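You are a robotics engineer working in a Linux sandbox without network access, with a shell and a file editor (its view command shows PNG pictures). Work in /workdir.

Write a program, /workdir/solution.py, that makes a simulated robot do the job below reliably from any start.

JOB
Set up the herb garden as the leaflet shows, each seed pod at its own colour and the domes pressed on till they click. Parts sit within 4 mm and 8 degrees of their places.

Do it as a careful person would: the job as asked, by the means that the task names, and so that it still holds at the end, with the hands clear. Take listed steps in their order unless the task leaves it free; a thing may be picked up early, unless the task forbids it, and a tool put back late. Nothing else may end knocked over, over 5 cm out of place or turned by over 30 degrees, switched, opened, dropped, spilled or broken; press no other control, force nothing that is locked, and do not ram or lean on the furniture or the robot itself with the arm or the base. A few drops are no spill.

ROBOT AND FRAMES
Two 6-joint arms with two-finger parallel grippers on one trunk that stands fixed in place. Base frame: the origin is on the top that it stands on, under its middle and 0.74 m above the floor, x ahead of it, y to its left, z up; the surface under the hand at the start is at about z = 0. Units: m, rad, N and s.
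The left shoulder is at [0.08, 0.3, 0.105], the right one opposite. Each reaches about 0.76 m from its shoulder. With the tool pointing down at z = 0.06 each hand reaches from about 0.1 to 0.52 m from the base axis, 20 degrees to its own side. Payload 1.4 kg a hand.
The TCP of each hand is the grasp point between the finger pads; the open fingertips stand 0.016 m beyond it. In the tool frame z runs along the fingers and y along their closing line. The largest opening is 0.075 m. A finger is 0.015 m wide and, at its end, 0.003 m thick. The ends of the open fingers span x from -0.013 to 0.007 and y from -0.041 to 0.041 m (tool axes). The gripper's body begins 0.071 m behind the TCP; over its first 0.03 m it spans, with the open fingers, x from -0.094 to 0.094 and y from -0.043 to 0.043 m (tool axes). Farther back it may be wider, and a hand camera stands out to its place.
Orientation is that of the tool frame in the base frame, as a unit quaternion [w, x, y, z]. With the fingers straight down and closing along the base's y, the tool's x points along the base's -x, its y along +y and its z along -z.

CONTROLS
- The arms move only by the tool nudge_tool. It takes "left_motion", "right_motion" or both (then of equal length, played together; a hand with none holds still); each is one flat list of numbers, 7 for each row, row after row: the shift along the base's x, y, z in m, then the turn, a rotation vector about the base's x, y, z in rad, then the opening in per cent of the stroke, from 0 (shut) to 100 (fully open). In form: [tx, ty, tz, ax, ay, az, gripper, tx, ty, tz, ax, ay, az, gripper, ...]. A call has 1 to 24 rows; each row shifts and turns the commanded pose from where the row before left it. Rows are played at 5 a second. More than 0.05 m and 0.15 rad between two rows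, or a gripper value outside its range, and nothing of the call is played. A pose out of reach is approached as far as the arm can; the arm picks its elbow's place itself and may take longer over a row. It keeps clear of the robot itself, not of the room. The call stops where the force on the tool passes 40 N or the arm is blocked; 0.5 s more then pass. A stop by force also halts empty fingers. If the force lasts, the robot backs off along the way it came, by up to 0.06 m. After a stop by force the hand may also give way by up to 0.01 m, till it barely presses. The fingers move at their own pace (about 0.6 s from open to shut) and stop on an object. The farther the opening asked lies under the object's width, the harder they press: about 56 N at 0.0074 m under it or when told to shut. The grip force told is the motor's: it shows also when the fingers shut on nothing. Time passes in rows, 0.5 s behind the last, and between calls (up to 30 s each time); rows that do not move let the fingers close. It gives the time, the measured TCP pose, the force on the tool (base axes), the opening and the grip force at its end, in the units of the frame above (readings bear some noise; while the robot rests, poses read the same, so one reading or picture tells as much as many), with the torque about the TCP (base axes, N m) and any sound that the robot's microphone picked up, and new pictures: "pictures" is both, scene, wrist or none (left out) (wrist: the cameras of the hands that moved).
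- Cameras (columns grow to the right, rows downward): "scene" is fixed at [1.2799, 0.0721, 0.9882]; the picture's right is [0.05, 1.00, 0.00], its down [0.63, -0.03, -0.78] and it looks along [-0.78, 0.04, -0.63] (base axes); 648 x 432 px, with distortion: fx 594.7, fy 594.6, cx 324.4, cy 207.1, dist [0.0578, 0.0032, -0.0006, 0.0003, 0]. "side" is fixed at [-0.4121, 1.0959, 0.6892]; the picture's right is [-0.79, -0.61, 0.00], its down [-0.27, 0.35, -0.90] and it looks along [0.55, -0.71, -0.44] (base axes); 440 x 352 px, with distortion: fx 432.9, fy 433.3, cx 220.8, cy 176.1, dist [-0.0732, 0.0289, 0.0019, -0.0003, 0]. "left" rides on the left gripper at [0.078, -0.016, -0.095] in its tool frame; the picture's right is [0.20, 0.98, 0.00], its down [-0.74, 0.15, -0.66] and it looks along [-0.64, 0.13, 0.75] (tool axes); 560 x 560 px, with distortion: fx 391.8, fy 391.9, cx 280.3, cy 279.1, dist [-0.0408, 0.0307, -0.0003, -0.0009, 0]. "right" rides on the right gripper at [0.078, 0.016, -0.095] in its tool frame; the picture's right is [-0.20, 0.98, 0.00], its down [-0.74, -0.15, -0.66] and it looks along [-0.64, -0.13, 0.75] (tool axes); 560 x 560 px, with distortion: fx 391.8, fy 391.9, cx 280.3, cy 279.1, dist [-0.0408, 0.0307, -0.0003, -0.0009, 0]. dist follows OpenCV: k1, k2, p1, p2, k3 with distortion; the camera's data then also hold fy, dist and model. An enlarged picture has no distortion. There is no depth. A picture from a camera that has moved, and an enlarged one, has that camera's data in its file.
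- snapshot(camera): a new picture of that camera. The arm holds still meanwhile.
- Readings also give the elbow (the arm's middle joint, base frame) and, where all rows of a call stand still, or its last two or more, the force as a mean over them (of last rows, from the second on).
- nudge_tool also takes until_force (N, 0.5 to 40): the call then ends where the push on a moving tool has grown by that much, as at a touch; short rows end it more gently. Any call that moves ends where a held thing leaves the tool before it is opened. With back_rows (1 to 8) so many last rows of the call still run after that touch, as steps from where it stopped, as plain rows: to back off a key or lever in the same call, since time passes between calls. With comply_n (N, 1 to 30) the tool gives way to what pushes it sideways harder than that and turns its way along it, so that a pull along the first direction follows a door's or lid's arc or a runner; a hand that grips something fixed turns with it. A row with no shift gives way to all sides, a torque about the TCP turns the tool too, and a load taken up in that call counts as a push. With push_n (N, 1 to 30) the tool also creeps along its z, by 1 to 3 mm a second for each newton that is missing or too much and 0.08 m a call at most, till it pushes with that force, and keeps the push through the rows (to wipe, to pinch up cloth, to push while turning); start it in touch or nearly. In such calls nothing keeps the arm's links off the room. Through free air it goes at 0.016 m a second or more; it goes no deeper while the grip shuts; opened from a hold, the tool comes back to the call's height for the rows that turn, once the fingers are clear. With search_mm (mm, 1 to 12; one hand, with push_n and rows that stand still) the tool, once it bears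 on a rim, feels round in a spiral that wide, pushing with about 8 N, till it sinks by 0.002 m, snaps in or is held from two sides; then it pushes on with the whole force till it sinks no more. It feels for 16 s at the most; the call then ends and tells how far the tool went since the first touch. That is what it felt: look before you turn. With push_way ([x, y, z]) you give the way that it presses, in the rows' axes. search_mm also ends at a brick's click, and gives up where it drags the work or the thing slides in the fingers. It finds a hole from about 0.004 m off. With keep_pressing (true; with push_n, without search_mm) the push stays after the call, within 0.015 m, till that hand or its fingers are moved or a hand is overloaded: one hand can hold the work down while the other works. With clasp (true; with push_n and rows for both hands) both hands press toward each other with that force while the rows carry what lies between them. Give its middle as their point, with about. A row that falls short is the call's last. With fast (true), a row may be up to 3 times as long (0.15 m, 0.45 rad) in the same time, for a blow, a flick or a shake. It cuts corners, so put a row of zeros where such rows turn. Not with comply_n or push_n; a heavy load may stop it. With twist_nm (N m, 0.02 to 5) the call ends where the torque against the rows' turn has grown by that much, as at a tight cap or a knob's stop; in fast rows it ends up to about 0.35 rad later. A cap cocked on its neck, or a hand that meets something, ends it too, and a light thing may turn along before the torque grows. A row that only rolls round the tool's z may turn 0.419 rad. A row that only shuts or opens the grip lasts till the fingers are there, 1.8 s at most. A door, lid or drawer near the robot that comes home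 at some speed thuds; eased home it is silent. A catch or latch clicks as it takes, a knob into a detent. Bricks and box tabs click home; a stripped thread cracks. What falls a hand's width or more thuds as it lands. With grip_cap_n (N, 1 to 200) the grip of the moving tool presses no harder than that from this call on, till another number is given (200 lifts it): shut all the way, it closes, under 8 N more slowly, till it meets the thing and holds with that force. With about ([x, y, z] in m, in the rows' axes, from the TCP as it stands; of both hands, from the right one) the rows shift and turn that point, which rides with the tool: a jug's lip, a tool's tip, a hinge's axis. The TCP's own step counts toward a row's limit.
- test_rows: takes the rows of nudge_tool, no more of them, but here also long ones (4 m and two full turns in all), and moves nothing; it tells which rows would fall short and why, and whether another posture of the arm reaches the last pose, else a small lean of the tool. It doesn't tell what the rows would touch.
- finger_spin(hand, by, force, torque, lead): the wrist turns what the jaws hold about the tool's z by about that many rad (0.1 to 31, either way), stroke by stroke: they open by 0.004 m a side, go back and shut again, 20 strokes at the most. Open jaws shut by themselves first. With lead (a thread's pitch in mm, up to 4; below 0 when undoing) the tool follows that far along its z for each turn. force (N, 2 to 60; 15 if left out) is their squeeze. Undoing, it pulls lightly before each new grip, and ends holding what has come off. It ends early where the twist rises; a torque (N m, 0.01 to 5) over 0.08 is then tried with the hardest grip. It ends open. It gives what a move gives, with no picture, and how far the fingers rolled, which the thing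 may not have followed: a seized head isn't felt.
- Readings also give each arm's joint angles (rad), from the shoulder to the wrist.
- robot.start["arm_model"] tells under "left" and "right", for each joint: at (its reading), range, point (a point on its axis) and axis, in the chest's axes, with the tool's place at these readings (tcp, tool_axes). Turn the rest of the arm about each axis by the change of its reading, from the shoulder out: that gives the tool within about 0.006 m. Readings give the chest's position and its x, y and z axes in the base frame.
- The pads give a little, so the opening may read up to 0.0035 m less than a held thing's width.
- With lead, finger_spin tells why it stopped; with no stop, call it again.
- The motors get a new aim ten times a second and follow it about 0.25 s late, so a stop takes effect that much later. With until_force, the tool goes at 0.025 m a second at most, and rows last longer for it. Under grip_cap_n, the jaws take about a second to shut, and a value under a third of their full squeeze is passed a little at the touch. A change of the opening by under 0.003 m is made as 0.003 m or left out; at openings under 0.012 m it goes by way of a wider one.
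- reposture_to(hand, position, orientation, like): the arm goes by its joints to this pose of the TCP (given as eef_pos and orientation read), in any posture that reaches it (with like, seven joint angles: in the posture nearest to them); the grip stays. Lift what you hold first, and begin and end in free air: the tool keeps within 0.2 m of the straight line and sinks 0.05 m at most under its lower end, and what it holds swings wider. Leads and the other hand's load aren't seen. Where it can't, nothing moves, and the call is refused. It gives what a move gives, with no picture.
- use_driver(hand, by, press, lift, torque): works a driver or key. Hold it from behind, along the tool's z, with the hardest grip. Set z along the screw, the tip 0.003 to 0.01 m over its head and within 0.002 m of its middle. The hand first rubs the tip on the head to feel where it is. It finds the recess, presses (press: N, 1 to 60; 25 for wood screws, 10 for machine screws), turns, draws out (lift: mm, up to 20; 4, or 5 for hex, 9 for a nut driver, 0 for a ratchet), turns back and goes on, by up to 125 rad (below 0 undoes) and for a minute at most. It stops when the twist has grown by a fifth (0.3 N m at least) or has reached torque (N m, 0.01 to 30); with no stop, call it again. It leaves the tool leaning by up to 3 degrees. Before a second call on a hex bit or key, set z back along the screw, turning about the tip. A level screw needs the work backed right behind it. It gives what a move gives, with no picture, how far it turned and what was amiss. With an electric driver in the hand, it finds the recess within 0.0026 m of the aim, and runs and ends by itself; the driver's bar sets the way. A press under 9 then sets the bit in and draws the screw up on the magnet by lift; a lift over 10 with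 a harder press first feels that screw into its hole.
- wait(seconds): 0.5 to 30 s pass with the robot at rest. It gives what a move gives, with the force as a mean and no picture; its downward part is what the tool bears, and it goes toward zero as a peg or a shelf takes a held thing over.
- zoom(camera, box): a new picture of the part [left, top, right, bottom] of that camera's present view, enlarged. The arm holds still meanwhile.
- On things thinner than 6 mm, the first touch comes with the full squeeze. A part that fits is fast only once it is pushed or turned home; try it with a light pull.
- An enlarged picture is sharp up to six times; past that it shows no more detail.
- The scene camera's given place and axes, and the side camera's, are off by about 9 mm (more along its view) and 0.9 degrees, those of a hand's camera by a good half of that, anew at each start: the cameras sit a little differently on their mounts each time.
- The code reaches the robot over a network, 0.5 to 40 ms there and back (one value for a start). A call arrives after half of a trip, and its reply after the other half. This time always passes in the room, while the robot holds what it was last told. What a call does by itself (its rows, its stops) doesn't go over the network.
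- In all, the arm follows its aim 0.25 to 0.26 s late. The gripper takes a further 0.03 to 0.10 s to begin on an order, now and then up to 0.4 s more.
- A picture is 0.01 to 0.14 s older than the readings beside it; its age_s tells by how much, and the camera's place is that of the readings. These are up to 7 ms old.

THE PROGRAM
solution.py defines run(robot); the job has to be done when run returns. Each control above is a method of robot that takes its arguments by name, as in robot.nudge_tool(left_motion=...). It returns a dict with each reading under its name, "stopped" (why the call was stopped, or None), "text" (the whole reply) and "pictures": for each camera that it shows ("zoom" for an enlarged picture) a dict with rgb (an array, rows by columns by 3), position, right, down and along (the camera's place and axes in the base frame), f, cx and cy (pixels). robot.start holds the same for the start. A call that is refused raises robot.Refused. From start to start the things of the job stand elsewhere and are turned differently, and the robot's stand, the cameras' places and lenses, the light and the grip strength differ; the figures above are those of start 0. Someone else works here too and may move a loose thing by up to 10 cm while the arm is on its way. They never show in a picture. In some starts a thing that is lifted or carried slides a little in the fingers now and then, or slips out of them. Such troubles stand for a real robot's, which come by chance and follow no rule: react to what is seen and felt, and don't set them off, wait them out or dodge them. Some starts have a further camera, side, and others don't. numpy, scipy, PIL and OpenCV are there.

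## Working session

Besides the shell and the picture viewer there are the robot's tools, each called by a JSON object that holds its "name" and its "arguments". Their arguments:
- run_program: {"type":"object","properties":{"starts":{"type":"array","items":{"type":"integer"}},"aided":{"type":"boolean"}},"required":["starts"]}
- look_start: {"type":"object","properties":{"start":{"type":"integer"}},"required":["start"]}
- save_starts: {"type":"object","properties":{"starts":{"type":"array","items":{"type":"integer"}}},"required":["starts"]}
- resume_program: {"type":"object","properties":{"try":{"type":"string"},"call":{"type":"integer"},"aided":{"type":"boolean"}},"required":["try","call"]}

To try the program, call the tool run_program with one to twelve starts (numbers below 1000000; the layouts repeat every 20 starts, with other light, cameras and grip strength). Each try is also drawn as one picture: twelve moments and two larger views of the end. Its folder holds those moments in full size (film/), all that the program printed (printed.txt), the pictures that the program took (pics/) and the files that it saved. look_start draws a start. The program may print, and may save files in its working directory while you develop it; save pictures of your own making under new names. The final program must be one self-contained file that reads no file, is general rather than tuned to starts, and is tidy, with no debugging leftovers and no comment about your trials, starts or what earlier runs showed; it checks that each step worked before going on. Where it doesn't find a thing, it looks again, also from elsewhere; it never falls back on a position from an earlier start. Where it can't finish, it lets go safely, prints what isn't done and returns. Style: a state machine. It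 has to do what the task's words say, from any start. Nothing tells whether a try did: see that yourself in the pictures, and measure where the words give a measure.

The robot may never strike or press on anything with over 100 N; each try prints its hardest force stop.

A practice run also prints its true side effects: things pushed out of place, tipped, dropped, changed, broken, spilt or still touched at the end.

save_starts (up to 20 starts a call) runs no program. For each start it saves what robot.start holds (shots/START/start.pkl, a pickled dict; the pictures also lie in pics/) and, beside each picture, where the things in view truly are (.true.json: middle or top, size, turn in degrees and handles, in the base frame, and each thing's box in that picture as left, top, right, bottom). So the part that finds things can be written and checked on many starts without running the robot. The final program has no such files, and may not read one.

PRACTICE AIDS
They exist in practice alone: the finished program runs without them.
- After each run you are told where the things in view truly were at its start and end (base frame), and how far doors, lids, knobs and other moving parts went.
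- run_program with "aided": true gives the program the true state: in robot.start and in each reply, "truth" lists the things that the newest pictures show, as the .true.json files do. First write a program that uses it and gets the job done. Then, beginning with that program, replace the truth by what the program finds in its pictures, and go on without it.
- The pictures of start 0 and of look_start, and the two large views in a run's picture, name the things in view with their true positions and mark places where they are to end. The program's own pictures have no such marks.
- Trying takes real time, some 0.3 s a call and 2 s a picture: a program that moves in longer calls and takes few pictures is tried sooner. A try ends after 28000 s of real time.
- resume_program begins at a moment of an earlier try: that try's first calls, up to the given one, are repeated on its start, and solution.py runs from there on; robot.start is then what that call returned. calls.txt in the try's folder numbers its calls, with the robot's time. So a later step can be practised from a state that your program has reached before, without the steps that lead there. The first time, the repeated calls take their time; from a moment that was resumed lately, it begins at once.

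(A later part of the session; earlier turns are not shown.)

View /workdir/pics/a.png

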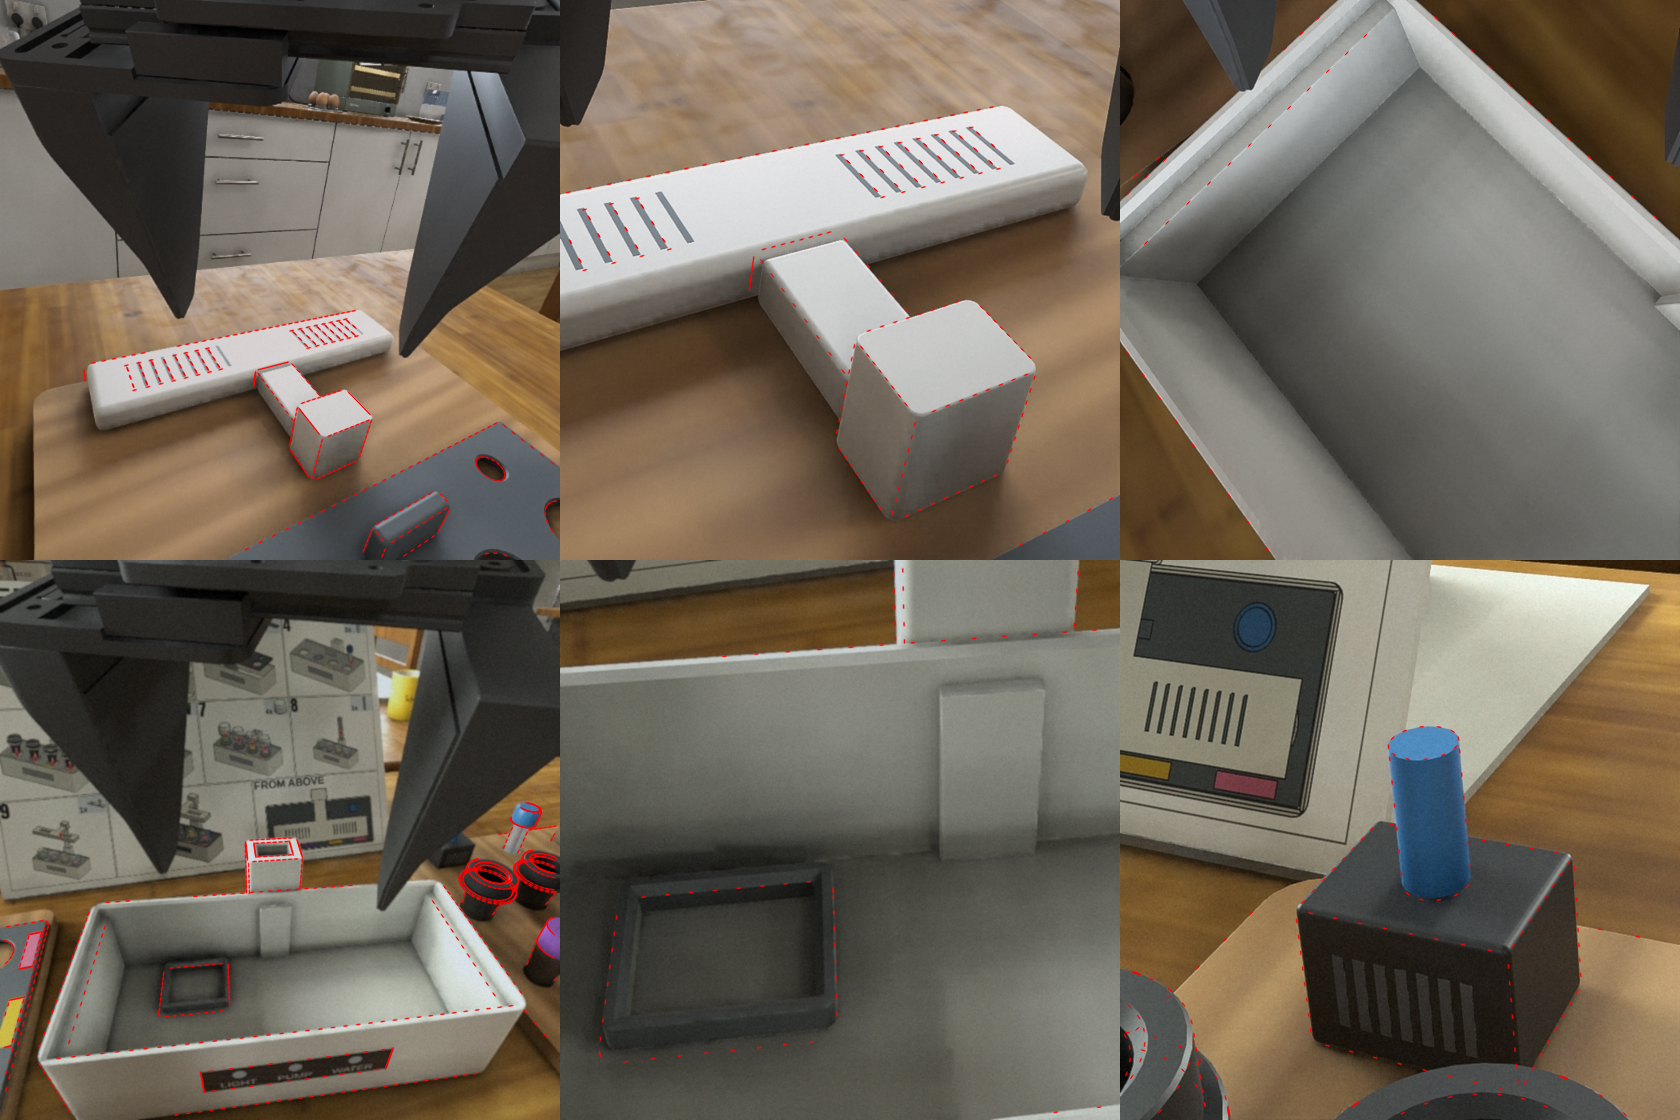

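```bash
cd /workdir && ls && ls dev runs && wc -l dev/*.py && cat dev/kin.py dev/mot0.py
```

```text
dev
pics
runs
shots
solution.py
start0
t1.py
dev:
Ws.pkl
e1.py
e2.py
e3.py
err.py
fing.pkl
fing.py
fit0.py
fit1.py
fit2.py
fit3.py
k0.py
k1.py
kin.py
mod0.py
mot0.py
ortho.py
par.json
sheet.py
show.py
views.pkl
vis0.py

runs:
002_start13
003_start11
004_start11
005_start11
006_start1
006_start6
   20 dev/e1.py
   16 dev/e2.py
   38 dev/e3.py
   18 dev/err.py
   71 dev/fing.py
   43 dev/fit0.py
   61 dev/fit1.py
   44 dev/fit2.py
   15 dev/fit3.py
   26 dev/k0.py
   16 dev/k1.py
   39 dev/kin.py
   39 dev/mod0.py
   54 dev/mot0.py
   12 dev/ortho.py
   11 dev/sheet.py
    5 dev/show.py
   89 dev/vis0.py
  617 total
import numpy as np
from scipy.spatial.transform import Rotation as Ro
SIDE={'left':1.0,'right':-1.0}
L1=0.264; L2=np.hypot(0.245,0.06); A2=np.arctan2(0.06,0.245); L3=0.074; TZ=0.1663; TX=0.044
QLO=np.array([-2.583,-1.536,0.035,-1.536,0.035,-2.059]); QHI=np.array([3.019,2.059,3.054,1.536,3.107,2.059])
def rx(a): c,s=np.cos(a),np.sin(a); return np.array([[1,0,0],[0,c,-s],[0,s,c]])
def ry(a): c,s=np.cos(a),np.sin(a); return np.array([[c,0,s],[0,1,0],[-s,0,c]])
def rz(a): c,s=np.cos(a),np.sin(a); return np.array([[c,-s,0],[s,c,0],[0,0,1]])
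DOWN=np.diag([-1.0,1,-1])
def pose(R=np.eye(3),p=(0,0,0)):
    T=np.eye(4);T[:3,:3]=R;T[:3,3]=p;return T
def inv(T): return pose(T[:3,:3].T,-T[:3,:3].T@T[:3,3])
def fk(hand,q,full=False):
    s=SIDE[hand]
    B=rz(-s*q[0]); o=np.array([0.06,0.3*s,0.105])
    S=o+B@[0.02,0,0]
    E=S+B@ry(q[1])@[0,0,L1]
    W=E+B@ry(q[1]+q[2]-np.pi/2)@[0.245,0,0.06]
    R4=B@ry(q[1]+q[2]+q[3]-np.pi)
    P=W+R4@[0,0,-L3]
    R=R4@rx(s*(q[4]-np.pi/2))@rz(s*q[5])@DOWN
    T=pose(R,P+R@[TX,0,TZ])
    return (T,S,E,W,P) if full else T
def ik(hand,T):
    s=SIDE[hand]; R=T[:3,:3]
    P=T[:3,3]-R@[TX,0,TZ]-[0.06,0.3*s,0.105]
    az=np.arctan2(P[1],P[0]); M=rz(-az)@R@DOWN
    lean=np.arcsin(-M[1,2]); pitch=np.arctan2(M[0,2],M[2,2]); roll=np.arctan2(M[1,0],M[1,1])
    u=np.hypot(P[0],P[1])-0.02+L3*np.sin(pitch); v=P[2]+L3*np.cos(pitch)
    d=np.hypot(u,v)
    if d>=L1+L2 or d<0.05: return None
    q1=np.arctan2(u,v)-np.arccos((L1*L1+d*d-L2*L2)/(2*L1*d))
    q2=np.pi-np.arccos((L1*L1+L2*L2-d*d)/(2*L1*L2))+A2
    return np.array([-s*az,q1,q2,pitch+np.pi-q1-q2,np.pi/2+s*lean,s*roll])
def tool_rot(az,tilt): return rz(az)@ry(-tilt)@DOWN
def margin(hand,T):
    q=ik(hand,T)
    if q is None: return -1
    return min((q-QLO).min(),(QHI-q).min(),(q[2]-A2-0.25))
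import pickle
np.set_printoptions(precision=4,suppress=True,linewidth=170)
class Rig:
    def __init__(s,robot):
        s.r=robot; s.last=robot.start; s.cmd={h:s.read(h) for h in SIDE}; s.grip={h:100. for h in SIDE}; s.log=[]
    def read(s,h): return fk(h,np.delete(s.last[h+'_joint angles'],2))
    def rows(s,h,path,grip):
        out=[];T=s.cmd[h]
        for U in path:
            out+=[*(U[:3,3]-T[:3,3]),*Ro.from_matrix(U[:3,:3]@T[:3,:3].T).as_rotvec(),grip]; T=U
        return [float(x) for x in out]
    def jpath(s,h,T,step=0.03,turn=0.1):
        q0,q1=ik(h,s.cmd[h]),ik(h,T)
        for n in range(1,200):
            P=[fk(h,q0+(q1-q0)*k/n) for k in range(n+1)]
            if all(np.linalg.norm(a[:3,3]-b[:3,3])<step and Ro.from_matrix(a[:3,:3].T@b[:3,:3]).magnitude()<turn for a,b in zip(P,P[1:])): return P[1:]
    def lpath(s,h,T,step=0.02,turn=0.1):
        A=s.cmd[h]; w=Ro.from_matrix(T[:3,:3]@A[:3,:3].T).as_rotvec(); d=T[:3,3]-A[:3,3]
        n=max(1,int(np.ceil(max(np.linalg.norm(d)/step,np.linalg.norm(w)/turn))))
        return [pose(Ro.from_rotvec(w*k/n).as_matrix()@A[:3,:3],A[:3,3]+d*k/n) for k in range(1,n+1)]
    def play(s,h,path,grip=None,quiet=True,**kw):
        if grip is not None: s.grip[h]=grip
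        for i in range(0,len(path),24):
            part=path[i:i+24]
            s.last=s.r.nudge_tool(**{h+'_motion':s.rows(h,part,s.grip[h])},**kw); s.cmd[h]=part[-1]
            extra=[l for l in s.last['text'].split('\n') if not l.startswith(('left_','right_','time','chest')) and 'joints allow' not in l]
            if extra or s.last['stopped']: print('   !!',s.last['stopped'],extra)
        if not quiet: s.show(h)
    def show(s,h):
        T=s.read(h);C=s.cmd[h]; qc=ik(h,C)
        print(f"t={s.last['time']:.1f}",h,'at',T[:3,3],'err mm',((T-C)[:3,3]*1e3).round(1),'deg',np.degrees(Ro.from_matrix(T[:3,:3]@C[:3,:3].T).as_rotvec()).round(2),'dq',None if qc is None else np.degrees(np.delete(s.last[h+'_joint angles'],2)-qc).round(2),'F',s.last[h+'_wrist_force'],'w',s.last[h+'_width'])
    def goto(s,h,p,tilt,daz=0,**kw):
        az=np.arctan2(p[1]-0.3*SIDE[h],p[0]-0.06)+np.radians(daz)
        T=pose(tool_rot(az,np.radians(tilt)),p)
        while margin(h,T)<0.03 and tilt<60:
            tilt+=1; T=pose(tool_rot(az,np.radians(tilt)),p)
        s.play(h,s.jpath(h,T),**kw)
    def snap(s,cam,tag='',box=None):
        r=s.r.snapshot(camera=cam) if box is None else s.r.zoom(camera=cam,box=box)
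        s.last=r if 'left_eef_pos' in r else s.last
        p=dict(list(r['pictures'].values())[0]); p.update(cam=cam,tag=tag,box=box,q={h:np.delete(s.last[h+'_joint angles'],2) for h in SIDE},w={h:s.last[h+'_width'] for h in SIDE},truth=r.get('truth'))
        s.log.append(p); return p
    def save(s): pickle.dump(s.log,open('log.pkl','wb'))
    def campose(s,cam):
        if cam in SIDE:
            p=s.r.start['pictures'][cam]; T0=fk(cam,np.delete(s.r.start[cam+'_joint angles'],2))
            return s.read(cam)@inv(T0)@pose(np.array([p['right'],p['down'],p['along']]).T,p['position']),p
        p=s.r.start['pictures'][cam]; return pose(np.array([p['right'],p['down'],p['along']]).T,p['position']),p
    def close(s,cam,P,half,tag=''):
        C,p=s.campose(cam); x=C[:3,:3].T@(np.array(P)-C[:3,3]); u=p['f']*x[:2]/x[2]+[p['cx'],p['cy']]; r=p['f']*half/x[2]
        H,W=p['rgb'].shape[:2]; rx_=r*W/H
        u=np.clip(u,[rx_,r],[W-rx_,H-r])
        try: return s.snap(cam,tag,[int(u[0]-rx_),int(u[1]-r),int(u[0]+rx_),int(u[1]+r)])
        except s.r.Refused as e: print('refused',e)
```

```bash
cd /workdir && cat dev/vis0.py dev/mod0.py && cat dev/par.json
```

```text
import numpy as np, cv2
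from kin import *
def unit(v):
    v=np.asarray(v,float); return v/np.maximum(np.linalg.norm(v,axis=-1,keepdims=True),1e-12)
def apply(T,P): return P@T[:3,:3].T+T[:3,3]
def twist(x): return pose(Ro.from_rotvec(x[3:6]).as_matrix(),x[:3])
def untwist(T): return np.r_[T[:3,3],Ro.from_matrix(T[:3,:3]).as_rotvec()]
from scipy.spatial import ConvexHull
def hull(points,shrink=0.0):
    e=np.unique(ConvexHull(points).equations.round(7),axis=0); e[:,3]+=shrink; return e
class Shape:
    def __init__(s,gap=0.002): s.gap=gap; s.rows=[]; s.cones=[]; s.hulls=[]; s.n=0
    def add(s,C,T,A,B,rho,w,crease):
        n=len(C); s.n+=1
        s.rows.append(np.column_stack([C,np.broadcast_to(T,(n,3)),np.broadcast_to(A,(n,3)),np.broadcast_to(B,(n,3)),np.full(n,rho),np.full(n,w),np.full(n,crease),np.full(n,s.n)]))
    def line(s,p,q,a=(0,0,1),b=None,rho=0.0,w=1.0,crease=1.0,n=None):
        p,q,a=np.array(p,float),np.array(q,float),unit(a); b=a if b is None else unit(b)
        n=n or 8
        k=(np.arange(n)[:,None]+0.5)/n
        s.add(p+(q-p)*k-rho*(a+b)/(1+a@b),unit(q-p),a,b,rho,w,crease)
    def loop(s,pts,a=(0,0,1),w=1.0,n=None):
        for p,q in zip(pts,pts[1:]+pts[:1]): s.line(p,q,a,w=w,n=n)
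    def ring(s,r,z,a=(0,1),b=None,at=(0,0),rho=0.0,w=1.0,crease=1.0,n=32):
        t=np.arange(n)*2*np.pi/n; u=np.column_stack([np.cos(t),np.sin(t),0*t]); up=np.array([0,0,1.0])
        a=unit(a); b=a if b is None else unit(b); A=u*a[0]+up*a[1]; B=u*b[0]+up*b[1]
        s.add(u*r+[at[0],at[1],z]-rho*(A+B)/(1+a@b),np.cross(up,u),A,B,rho,w,crease)
    def solid(s,pts,shrink=0.0006): s.hulls.append(hull(np.array(pts,float),shrink))
    def block(s,lo,hi,shrink=0.0006):
        s.hulls.append(np.array([[*(np.eye(3)[i]*g),-(hi[i] if g>0 else -lo[i])+shrink] for i in range(3) for g in(1,-1)]))
    def box(s,lo,hi,rho=0.0,crease=0.5,n=(8,8,8),solid=True,bottom=True,rv=None):
        E=np.eye(3); b=np.array([lo,hi],float); rv=rho if rv is None else rv
        for i in range(3):
            j,k=(i+1)%3,(i+2)%3
            for u in(0,1):
                for v in(0,1):
                    p=np.zeros(3);p[j]=b[u,j];p[k]=b[v,k];q=p.copy();m=rho if i==2 else rv;p[i]=b[0,i]+m;q[i]=b[1,i]-m
                    if i!=2 and p[2]==b[0,2] and not bottom: continue
                    s.line(p,q,E[j]*(2*u-1),E[k]*(2*v-1),rv if i==2 else rho,crease=crease,n=n[i])
        if solid: s.block(lo,hi,0.0006+0.3*rho)
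    def lathe(s,prof,at=(0,0),solid=True,n=32,ns=6):
        # prof rows: r,z,ring weight
        P=np.array(prof,float); d=unit(np.diff(P[:,:2],axis=0)); N=np.column_stack([d[:,1],-d[:,0]])
        for i in range(1,len(P)-1):
            if P[i,2]>0: s.ring(P[i,0],P[i,1],N[i-1],N[i],at,w=P[i,2],n=n)
        for i in range(len(P)-1):
            if d[i,1]>0.2:
                s.cones.append((*P[i,:2],*P[i+1,:2],*N[i],*at,ns))
                if solid:
                    t=np.arange(14)*2*np.pi/14; r0,z0=P[i,:2]
                    e=np.column_stack([N[i,0]*np.cos(t),N[i,0]*np.sin(t),np.full(14,N[i,1]),0*t]); e[:,3]=-(N[i,0]*r0*0.975+N[i,1]*z0)-e[:,:2]@at+0.0003
                    s.hulls.append(np.vstack([e,[0,0,1,-P[i+1,1]+1e-4],[0,0,-1,z0+1e-4]]))
    def edges(s,eye):
        R=np.vstack(s.rows); C,T,A,B,rho,w=R[:,:3],R[:,3:6],R[:,6:9],R[:,9:12],R[:,12:13],R[:,13]
        V=unit(eye-C); fa=(V*A).sum(1)>0.03; fb=(V*B).sum(1)>0.03; M=unit(A+B)
        S=unit(np.cross(T,V)); S*=np.sign((S*M).sum(1))[:,None]
        both=fa&fb
        P=[C+rho*np.where(both[:,None],M,S)]; W=[w*np.where(both,R[:,14],fa|fb)]; T=[T]; I=[R[:,15]]
        for k,(r0,z0,r1,z1,nr,nz,x,y,n) in enumerate(s.cones):
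            e=eye-[x,y,0]; c=(r0-nz*(e[2]-z0)/nr)/np.hypot(e[0],e[1]); u=((np.arange(n)+.5)/n)[:,None]
            for g in(1,-1):
                t=np.arctan2(e[1],e[0])+g*np.arccos(np.clip(c,-1,1))
                p=np.array([x+r0*np.cos(t),y+r0*np.sin(t),z0]);q=np.array([x+r1*np.cos(t),y+r1*np.sin(t),z1])
                P.append(p+(q-p)*u);T.append(np.tile(unit(q-p),(n,1)));W.append(np.full(n,float(abs(c)<1)*min(1,np.linalg.norm(q-p)/n/0.0015)));I.append(np.full(n,100+k))
        return np.vstack(P),np.vstack(T),np.concatenate(W),np.concatenate(I)
    def hides(s,eye,P):
        if not s.hulls: return np.zeros(len(P),bool)
        H=np.vstack(s.hulls); at=np.cumsum([0]+[len(h) for h in s.hulls[:-1]])
        a=P@H[:,:3].T+H[:,3]; b=H[:,:3]@eye+H[:,3]; d=b-a; d[np.abs(d)<1e-12]=1e-12; t=-a/d
        t0=np.maximum.reduceat(np.where(d<0,t,0),at,axis=1); t1=np.minimum.reduceat(np.where(d>0,t,1),at,axis=1)
        return (np.maximum(t0,0)<np.minimum(t1,1)).any(1)
class Pic:
    def __init__(s,p):
        s.rgb=p['rgb']; s.f=np.array([p['f'],p.get('fy',p['f'])]); s.c=np.array([p['cx'],p['cy']]); s.dist=np.array(p.get('dist',np.zeros(5)),float)
        R=np.array([p['right'],p['down'],p['along']]).T; u,_,v=np.linalg.svd(R); s.T=pose(u@v,p['position'])
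        L=np.log(s.rgb.astype(np.float32)+25); L=cv2.GaussianBlur(L,(0,0),0.8)
        s.F=np.dstack([L.mean(2),1.3*(L[...,0]-L[...,2]),1.5*(L[...,1]-0.5*(L[...,0]+L[...,2]))])
        s.h,s.w=s.rgb.shape[:2]
    def project(s,X):
        z=np.maximum(X[...,2],1e-3); x=np.clip(X[...,0]/z,-1.3,1.3); y=np.clip(X[...,1]/z,-1.3,1.3); r=x*x+y*y; k1,k2,p1,p2,k3=s.dist; g=1+r*(k1+r*(k2+r*k3))
        return np.stack([x*g+2*p1*x*y+p2*(r+2*x*x),y*g+p1*(r+2*y*y)+2*p2*x*y],-1)*s.f+s.c
    def ray(s,uv):
        K=np.array([[s.f[0],0,s.c[0]],[0,s.f[1],s.c[1]],[0,0,1]]); x=cv2.undistortPoints(np.array(uv,float).reshape(-1,1,2),K,s.dist).reshape(-1,2)
        return np.column_stack([x,np.ones(len(x))])
    def profiles(s,U,N,R):
        d=np.arange(-R-1,R+2,dtype=np.float32); Tn=N[:,::-1]*[1,-1]; acc=0
        for k in(-2,0,2):
            M=(U[:,None]+k*Tn[:,None]+d[None,:,None]*N[:,None]).astype(np.float32)
            acc=acc+cv2.remap(s.F,M[...,0],M[...,1],cv2.INTER_LINEAR,borderMode=cv2.BORDER_REPLICATE)/3
        return np.linalg.norm(acc[:,2:]-acc[:,:-2],axis=2)/2
from vis0 import *
PAR=dict(pod_r=12,pod_z=46,pod_r0=8,pod_dot=4.7,
 pot_rc=21,pot_rf=24,pot_zf1=44,pot_zf0=41,pot_rb1=16.5,pot_rb0=11.5,pot_ri=15.5,pot_ri2=12.5,pot_zi=55,pot_ch=1,
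 dome_r=24,dome_z=24,dome_r2=21,dome_z2=34,dome_r3=12,dome_z3=41,dome_ri=21,dome_zi=3,dome_zi0=0,
 g_r=12.5,g_z=49,g_z2=66,g_rt=9.5,g_rs=8,
 pu_h=30,pu_r=5.5,pu_x=0,pu_y=0,
 tr_x0=200,tr_x1=500,tr_y0=-265,tr_y1=-5,
 t_w=57.5,t_l=133,t_h=80,t_wall=3,t_sx=71,t_sw=14.5,t_sl=19,t_ox=9,t_oy=14,t_px=0,t_py=0,t_pw=45,t_pz0=30,t_pz1=52,t_cx=20,t_cy=55,t_cw=20,t_cl=25,t_cz=12,t_fl=3,t_rv=5,t_z0=0,t_ch=2,t_lz=70,t_ly=123,l_cx=0,
 d_w=53,d_l=128.5,d_t=4,d_hx=-15,d_hy1=30,d_hy2=90,d_hr=18,d_gx=30,d_gy=-90,d_gr=9.5,d_fx=25,d_ft=4,d_fl=20,d_lx0=-50,d_lx1=-40,d_ll=17,
 l_bw=14,l_bl=19,l_nw=12,l_nh=18,l_x0=-111,l_x1=-65,l_h=16,l_z0=0,l_s0=45,l_s1=7,l_sx=-88,l_sw=13,l_st=1)
def models(par):
    p={k:v/1000 for k,v in par.items()}; p=type('P',(),p); M={}
    s=M['pod']=Shape(); s.lathe([(0,0,0),(p.pod_r0,0,1),(p.pod_r,p.pod_z,1),(p.pod_r,.064,1),(0,.064,0)]); s.ring(p.pod_dot,.064,n=12)
    s=M['pot']=Shape(); s.lathe([(0,0,0),(p.pot_rb0,0,1),(p.pot_rb1,p.pot_zf0,0),(p.pot_rf,p.pot_zf0,1),(p.pot_rf,p.pot_zf1,.5),(p.pot_rc,p.pot_zf1,.5),(p.pot_rc,.058-p.pot_ch,.5),(p.pot_rc-p.pot_ch,.058,.0),(p.pot_ri,.058,.5),(p.pot_ri2,p.pot_zi,0),(0,p.pot_zi,0)],solid=True); s.hulls=s.hulls[:2]; s.ring(p.pot_ri2,p.pot_zi,w=.7)
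    s=M['dome']=Shape(); s.lathe([(0,0,0),(p.dome_r,0,1),(p.dome_r,p.dome_z,0),(p.dome_r2,p.dome_z2,0),(p.dome_r3,p.dome_z3,0),(0,.042,0)],solid=False); s.ring(p.dome_ri,p.dome_zi,(0,1),(-1,0)); s.ring(p.dome_ri,p.dome_zi0,(0,1),(1,0),crease=0)
    s=M['gauge']=Shape(); s.lathe([(0,0,0),(p.g_rs,0,1),(p.g_rs,p.g_z,0),(p.g_r,p.g_z,1),(p.g_r,p.g_z2,0),(p.g_rt,.069,1),(0,.069,0)])
    s=M['pump']=Shape(); s.box((-.015,-.02,0),(.015,.02,p.pu_h),.001); s.lathe([(0,p.pu_h,0),(p.pu_r,p.pu_h,1),(p.pu_r,.054,1),(0,.054,0)],at=(p.pu_x,p.pu_y),n=12)
    s=M['post']=Shape(); s.box((-.007,-.012,0),(.007,.012,.145),.001,n=(4,6,20))
    s=M['tray']=Shape(); s.box((p.tr_x0,p.tr_y0,0),(p.tr_x1,p.tr_y1,.016),0,n=(30,30,1),rv=.012,bottom=False)
    s=M['tank']=Shape(); w,l,h,t=p.t_w,p.t_l,p.t_h,p.t_wall
    s.box((-w,-l,p.t_z0),(w,l,h),0,n=(16,36,10),solid=False,rv=p.t_rv,crease=0)
    for g in(1,-1):
        s.block((min(g*w,g*(w-.003)),-l+.003,0),(max(g*w,g*(w-.003)),l-.003,h-.001)); s.block((-w+.003,min(g*l,g*(l-.003)),0),(w-.003,max(g*l,g*(l-.003)),h-.001)); s.line((-.045,g*p.t_ly,p.t_lz),(.045,g*p.t_ly,p.t_lz),(0,0,1),(0,-g,0),n=12,w=.4)
        s.line((g*(w-t),-l+.008,h),(g*(w-t),l-.008,h),(0,0,1),(-g,0,0),n=36,crease=0); s.line((-w+.008,g*(l-t),h),(w-.008,g*(l-t),h),(0,0,1),(0,-g,0),n=16,crease=0)
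    s.box((p.t_sx-p.t_sw,-p.t_sl,0),(p.t_sx+p.t_sw,p.t_sl,.105),.001,rv=.003,n=(8,8,20),crease=.2)
    s.loop([(p.t_sx+a*p.t_ox,b*p.t_oy,.105) for a,b in((1,1),(1,-1),(-1,-1),(-1,1))],n=6)
    s.loop([(-w,p.t_py+a*p.t_pw,z) for a,z in((1,p.t_pz0),(-1,p.t_pz0),(-1,p.t_pz1),(1,p.t_pz1))],(-1,0,0),n=10)
    s.box((p.t_cx-p.t_cw,p.t_cy-p.t_cl,p.t_fl),(p.t_cx+p.t_cw,p.t_cy+p.t_cl,p.t_cz),0,n=(8,8,2),crease=0,rv=.003)
    s=M['deck']=Shape(); s.box((-p.d_w,-p.d_l,0),(p.d_w,p.d_l,p.d_t),0,n=(16,36,1),rv=.001)
    for y in(p.d_hy2,p.d_hy1,-p.d_hy1,-p.d_hy2):
        s.ring(p.d_hr,p.d_t,at=(p.d_hx,y),n=24); s.loop([(p.d_lx0,y-p.d_ll,p.d_t),(p.d_lx1,y-p.d_ll,p.d_t),(p.d_lx1,y+p.d_ll,p.d_t),(p.d_lx0,y+p.d_ll,p.d_t)],n=5)
    s.ring(p.d_gr,p.d_t,at=(p.d_gx,p.d_gy),n=16); s.box((p.d_fx-p.d_ft,-p.d_fl,p.d_t),(p.d_fx+p.d_ft,p.d_fl,.028),.002,n=(2,8,5))
    s=M['lamp']=Shape(); s.box((-p.l_bw,-p.l_bl,0),(p.l_bw,p.l_bl,.034),.001,rv=.003,crease=.3); s.box((p.l_x1,-p.l_nw,0),(-p.l_bw,p.l_nw,p.l_nh),.002,crease=.2,bottom=False); s.box((p.l_x0,-.118,p.l_z0),(p.l_x1,.118,p.l_h),.003,n=(8,36,3),crease=0,bottom=False)
    for g in(1,-1):
        for k in range(8):
            y=g*(p.l_s0+k*p.l_s1)
            for d in(1,-1): s.line((p.l_sx-p.l_sw,y+d*p.l_st,p.l_h),(p.l_sx+p.l_sw,y+d*p.l_st,p.l_h),n=3)
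            for d in(1,-1): s.line((p.l_sx+d*p.l_sw,y-p.l_st,p.l_h),(p.l_sx+d*p.l_sw,y+p.l_st,p.l_h),n=1)
    return M
{"pod_r": 12.597369944080944, "pod_z": 45.49285842893089, "pod_r0": 8.549199646354086, "pod_dot": 4.460744578991743, "pot_rc": 20.99696262483818, "pot_rf": 23.803184167442787, "pot_zf1": 43.96827315125932, "pot_zf0": 42.477982110848615, "pot_rb1": 17.156718736992413, "pot_rb0": 11.6859479683427, "pot_ri": 14.995748806302307, "pot_ri2": 12.904805140989954, "pot_zi": 56.04676689556815, "pot_ch": 0.9241899029146591, "dome_r": 24.009938900945436, "dome_z": 26.93847058593005, "dome_r2": 20.804848855615234, "dome_z2": 36.984599014194224, "dome_r3": 12.274897753847469, "dome_z3": 41.04584652149118, "dome_ri": 20.903972164863116, "dome_zi": 1.6185622801263204, "dome_zi0": 1.262005962194644, "g_r": 12.43230832394481, "g_z": 50.15216332958828, "g_z2": 65.9429543995477, "g_rt": 10.18689092162022, "g_rs": 7.826001822921624, "pu_h": 27.38096562943427, "pu_r": 5.918416039245416, "pu_x": 0.08167829095981592, "pu_y": 0.12188231245617405, "tr_x0": 194.82289077224112, "tr_x1": 494.86281659573444, "tr_y0": -262.3244307165919, "tr_y1": -7.6405447427175925, "t_w": 57.59308896809391, "t_l": 133.3294866318274, "t_h": 75.85690321266497, "t_wall": 2.883163207381231, "t_sx": 71.64039768333643, "t_sw": 14.059125278149544, "t_sl": 20.21485271200519, "t_ox": 8.660203760179838, "t_oy": 13.727321717351742, "t_px": 0.0, "t_py": -0.0941103308242825, "t_pw": 54.809163795359076, "t_pz0": 27.48484466362904, "t_pz1": 50.873079412757264, "t_cx": 26.21413283522495, "t_cy": 64.66755439859656, "t_cw": 21.062696061413245, "t_cl": 25.697445027544173, "t_cz": 9.515085164200952, "t_fl": 8.221116759242364, "t_rv": 7.420591705743072, "t_z0": 2.742601474791656, "t_ch": 2.0, "t_lz": 66.77319564742457,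 "t_ly": 123.22198253930671, "l_cx": 0.0, "d_w": 52.904189603179326, "d_l": 128.42539590187533, "d_t": 5.279219376477457, "d_hx": -15.853266783142967, "d_hy1": 32.040499557768605, "d_hy2": 95.9978680416846, "d_hr": 17.725589754992686, "d_gx": 31.124986659955113, "d_gy": -84.99588678885034, "d_gr": 8.099443386167072, "d_fx": 23.0125926678122, "d_ft": 4.871952462800087, "d_fl": 21.562189229586366, "d_lx0": -51.40026494957216, "d_lx1": -41.864577445913184, "d_ll": 18.17641372476488, "l_bw": 13.13732210322734, "l_bl": 18.167911773979657, "l_nw": 14.555142904827985, "l_nh": 16.335311962090632, "l_x0": -112.53377874752609, "l_x1": -67.48127065456976, "l_h": 16.232950645507373, "l_z0": 0.00034947967262988677, "l_s0": 36.470632376597166, "l_s1": 8.090010415545281, "l_sx": -88.34430977018343, "l_sw": 12.573569249448807, "l_st": 1.849264881165799e-05}
```

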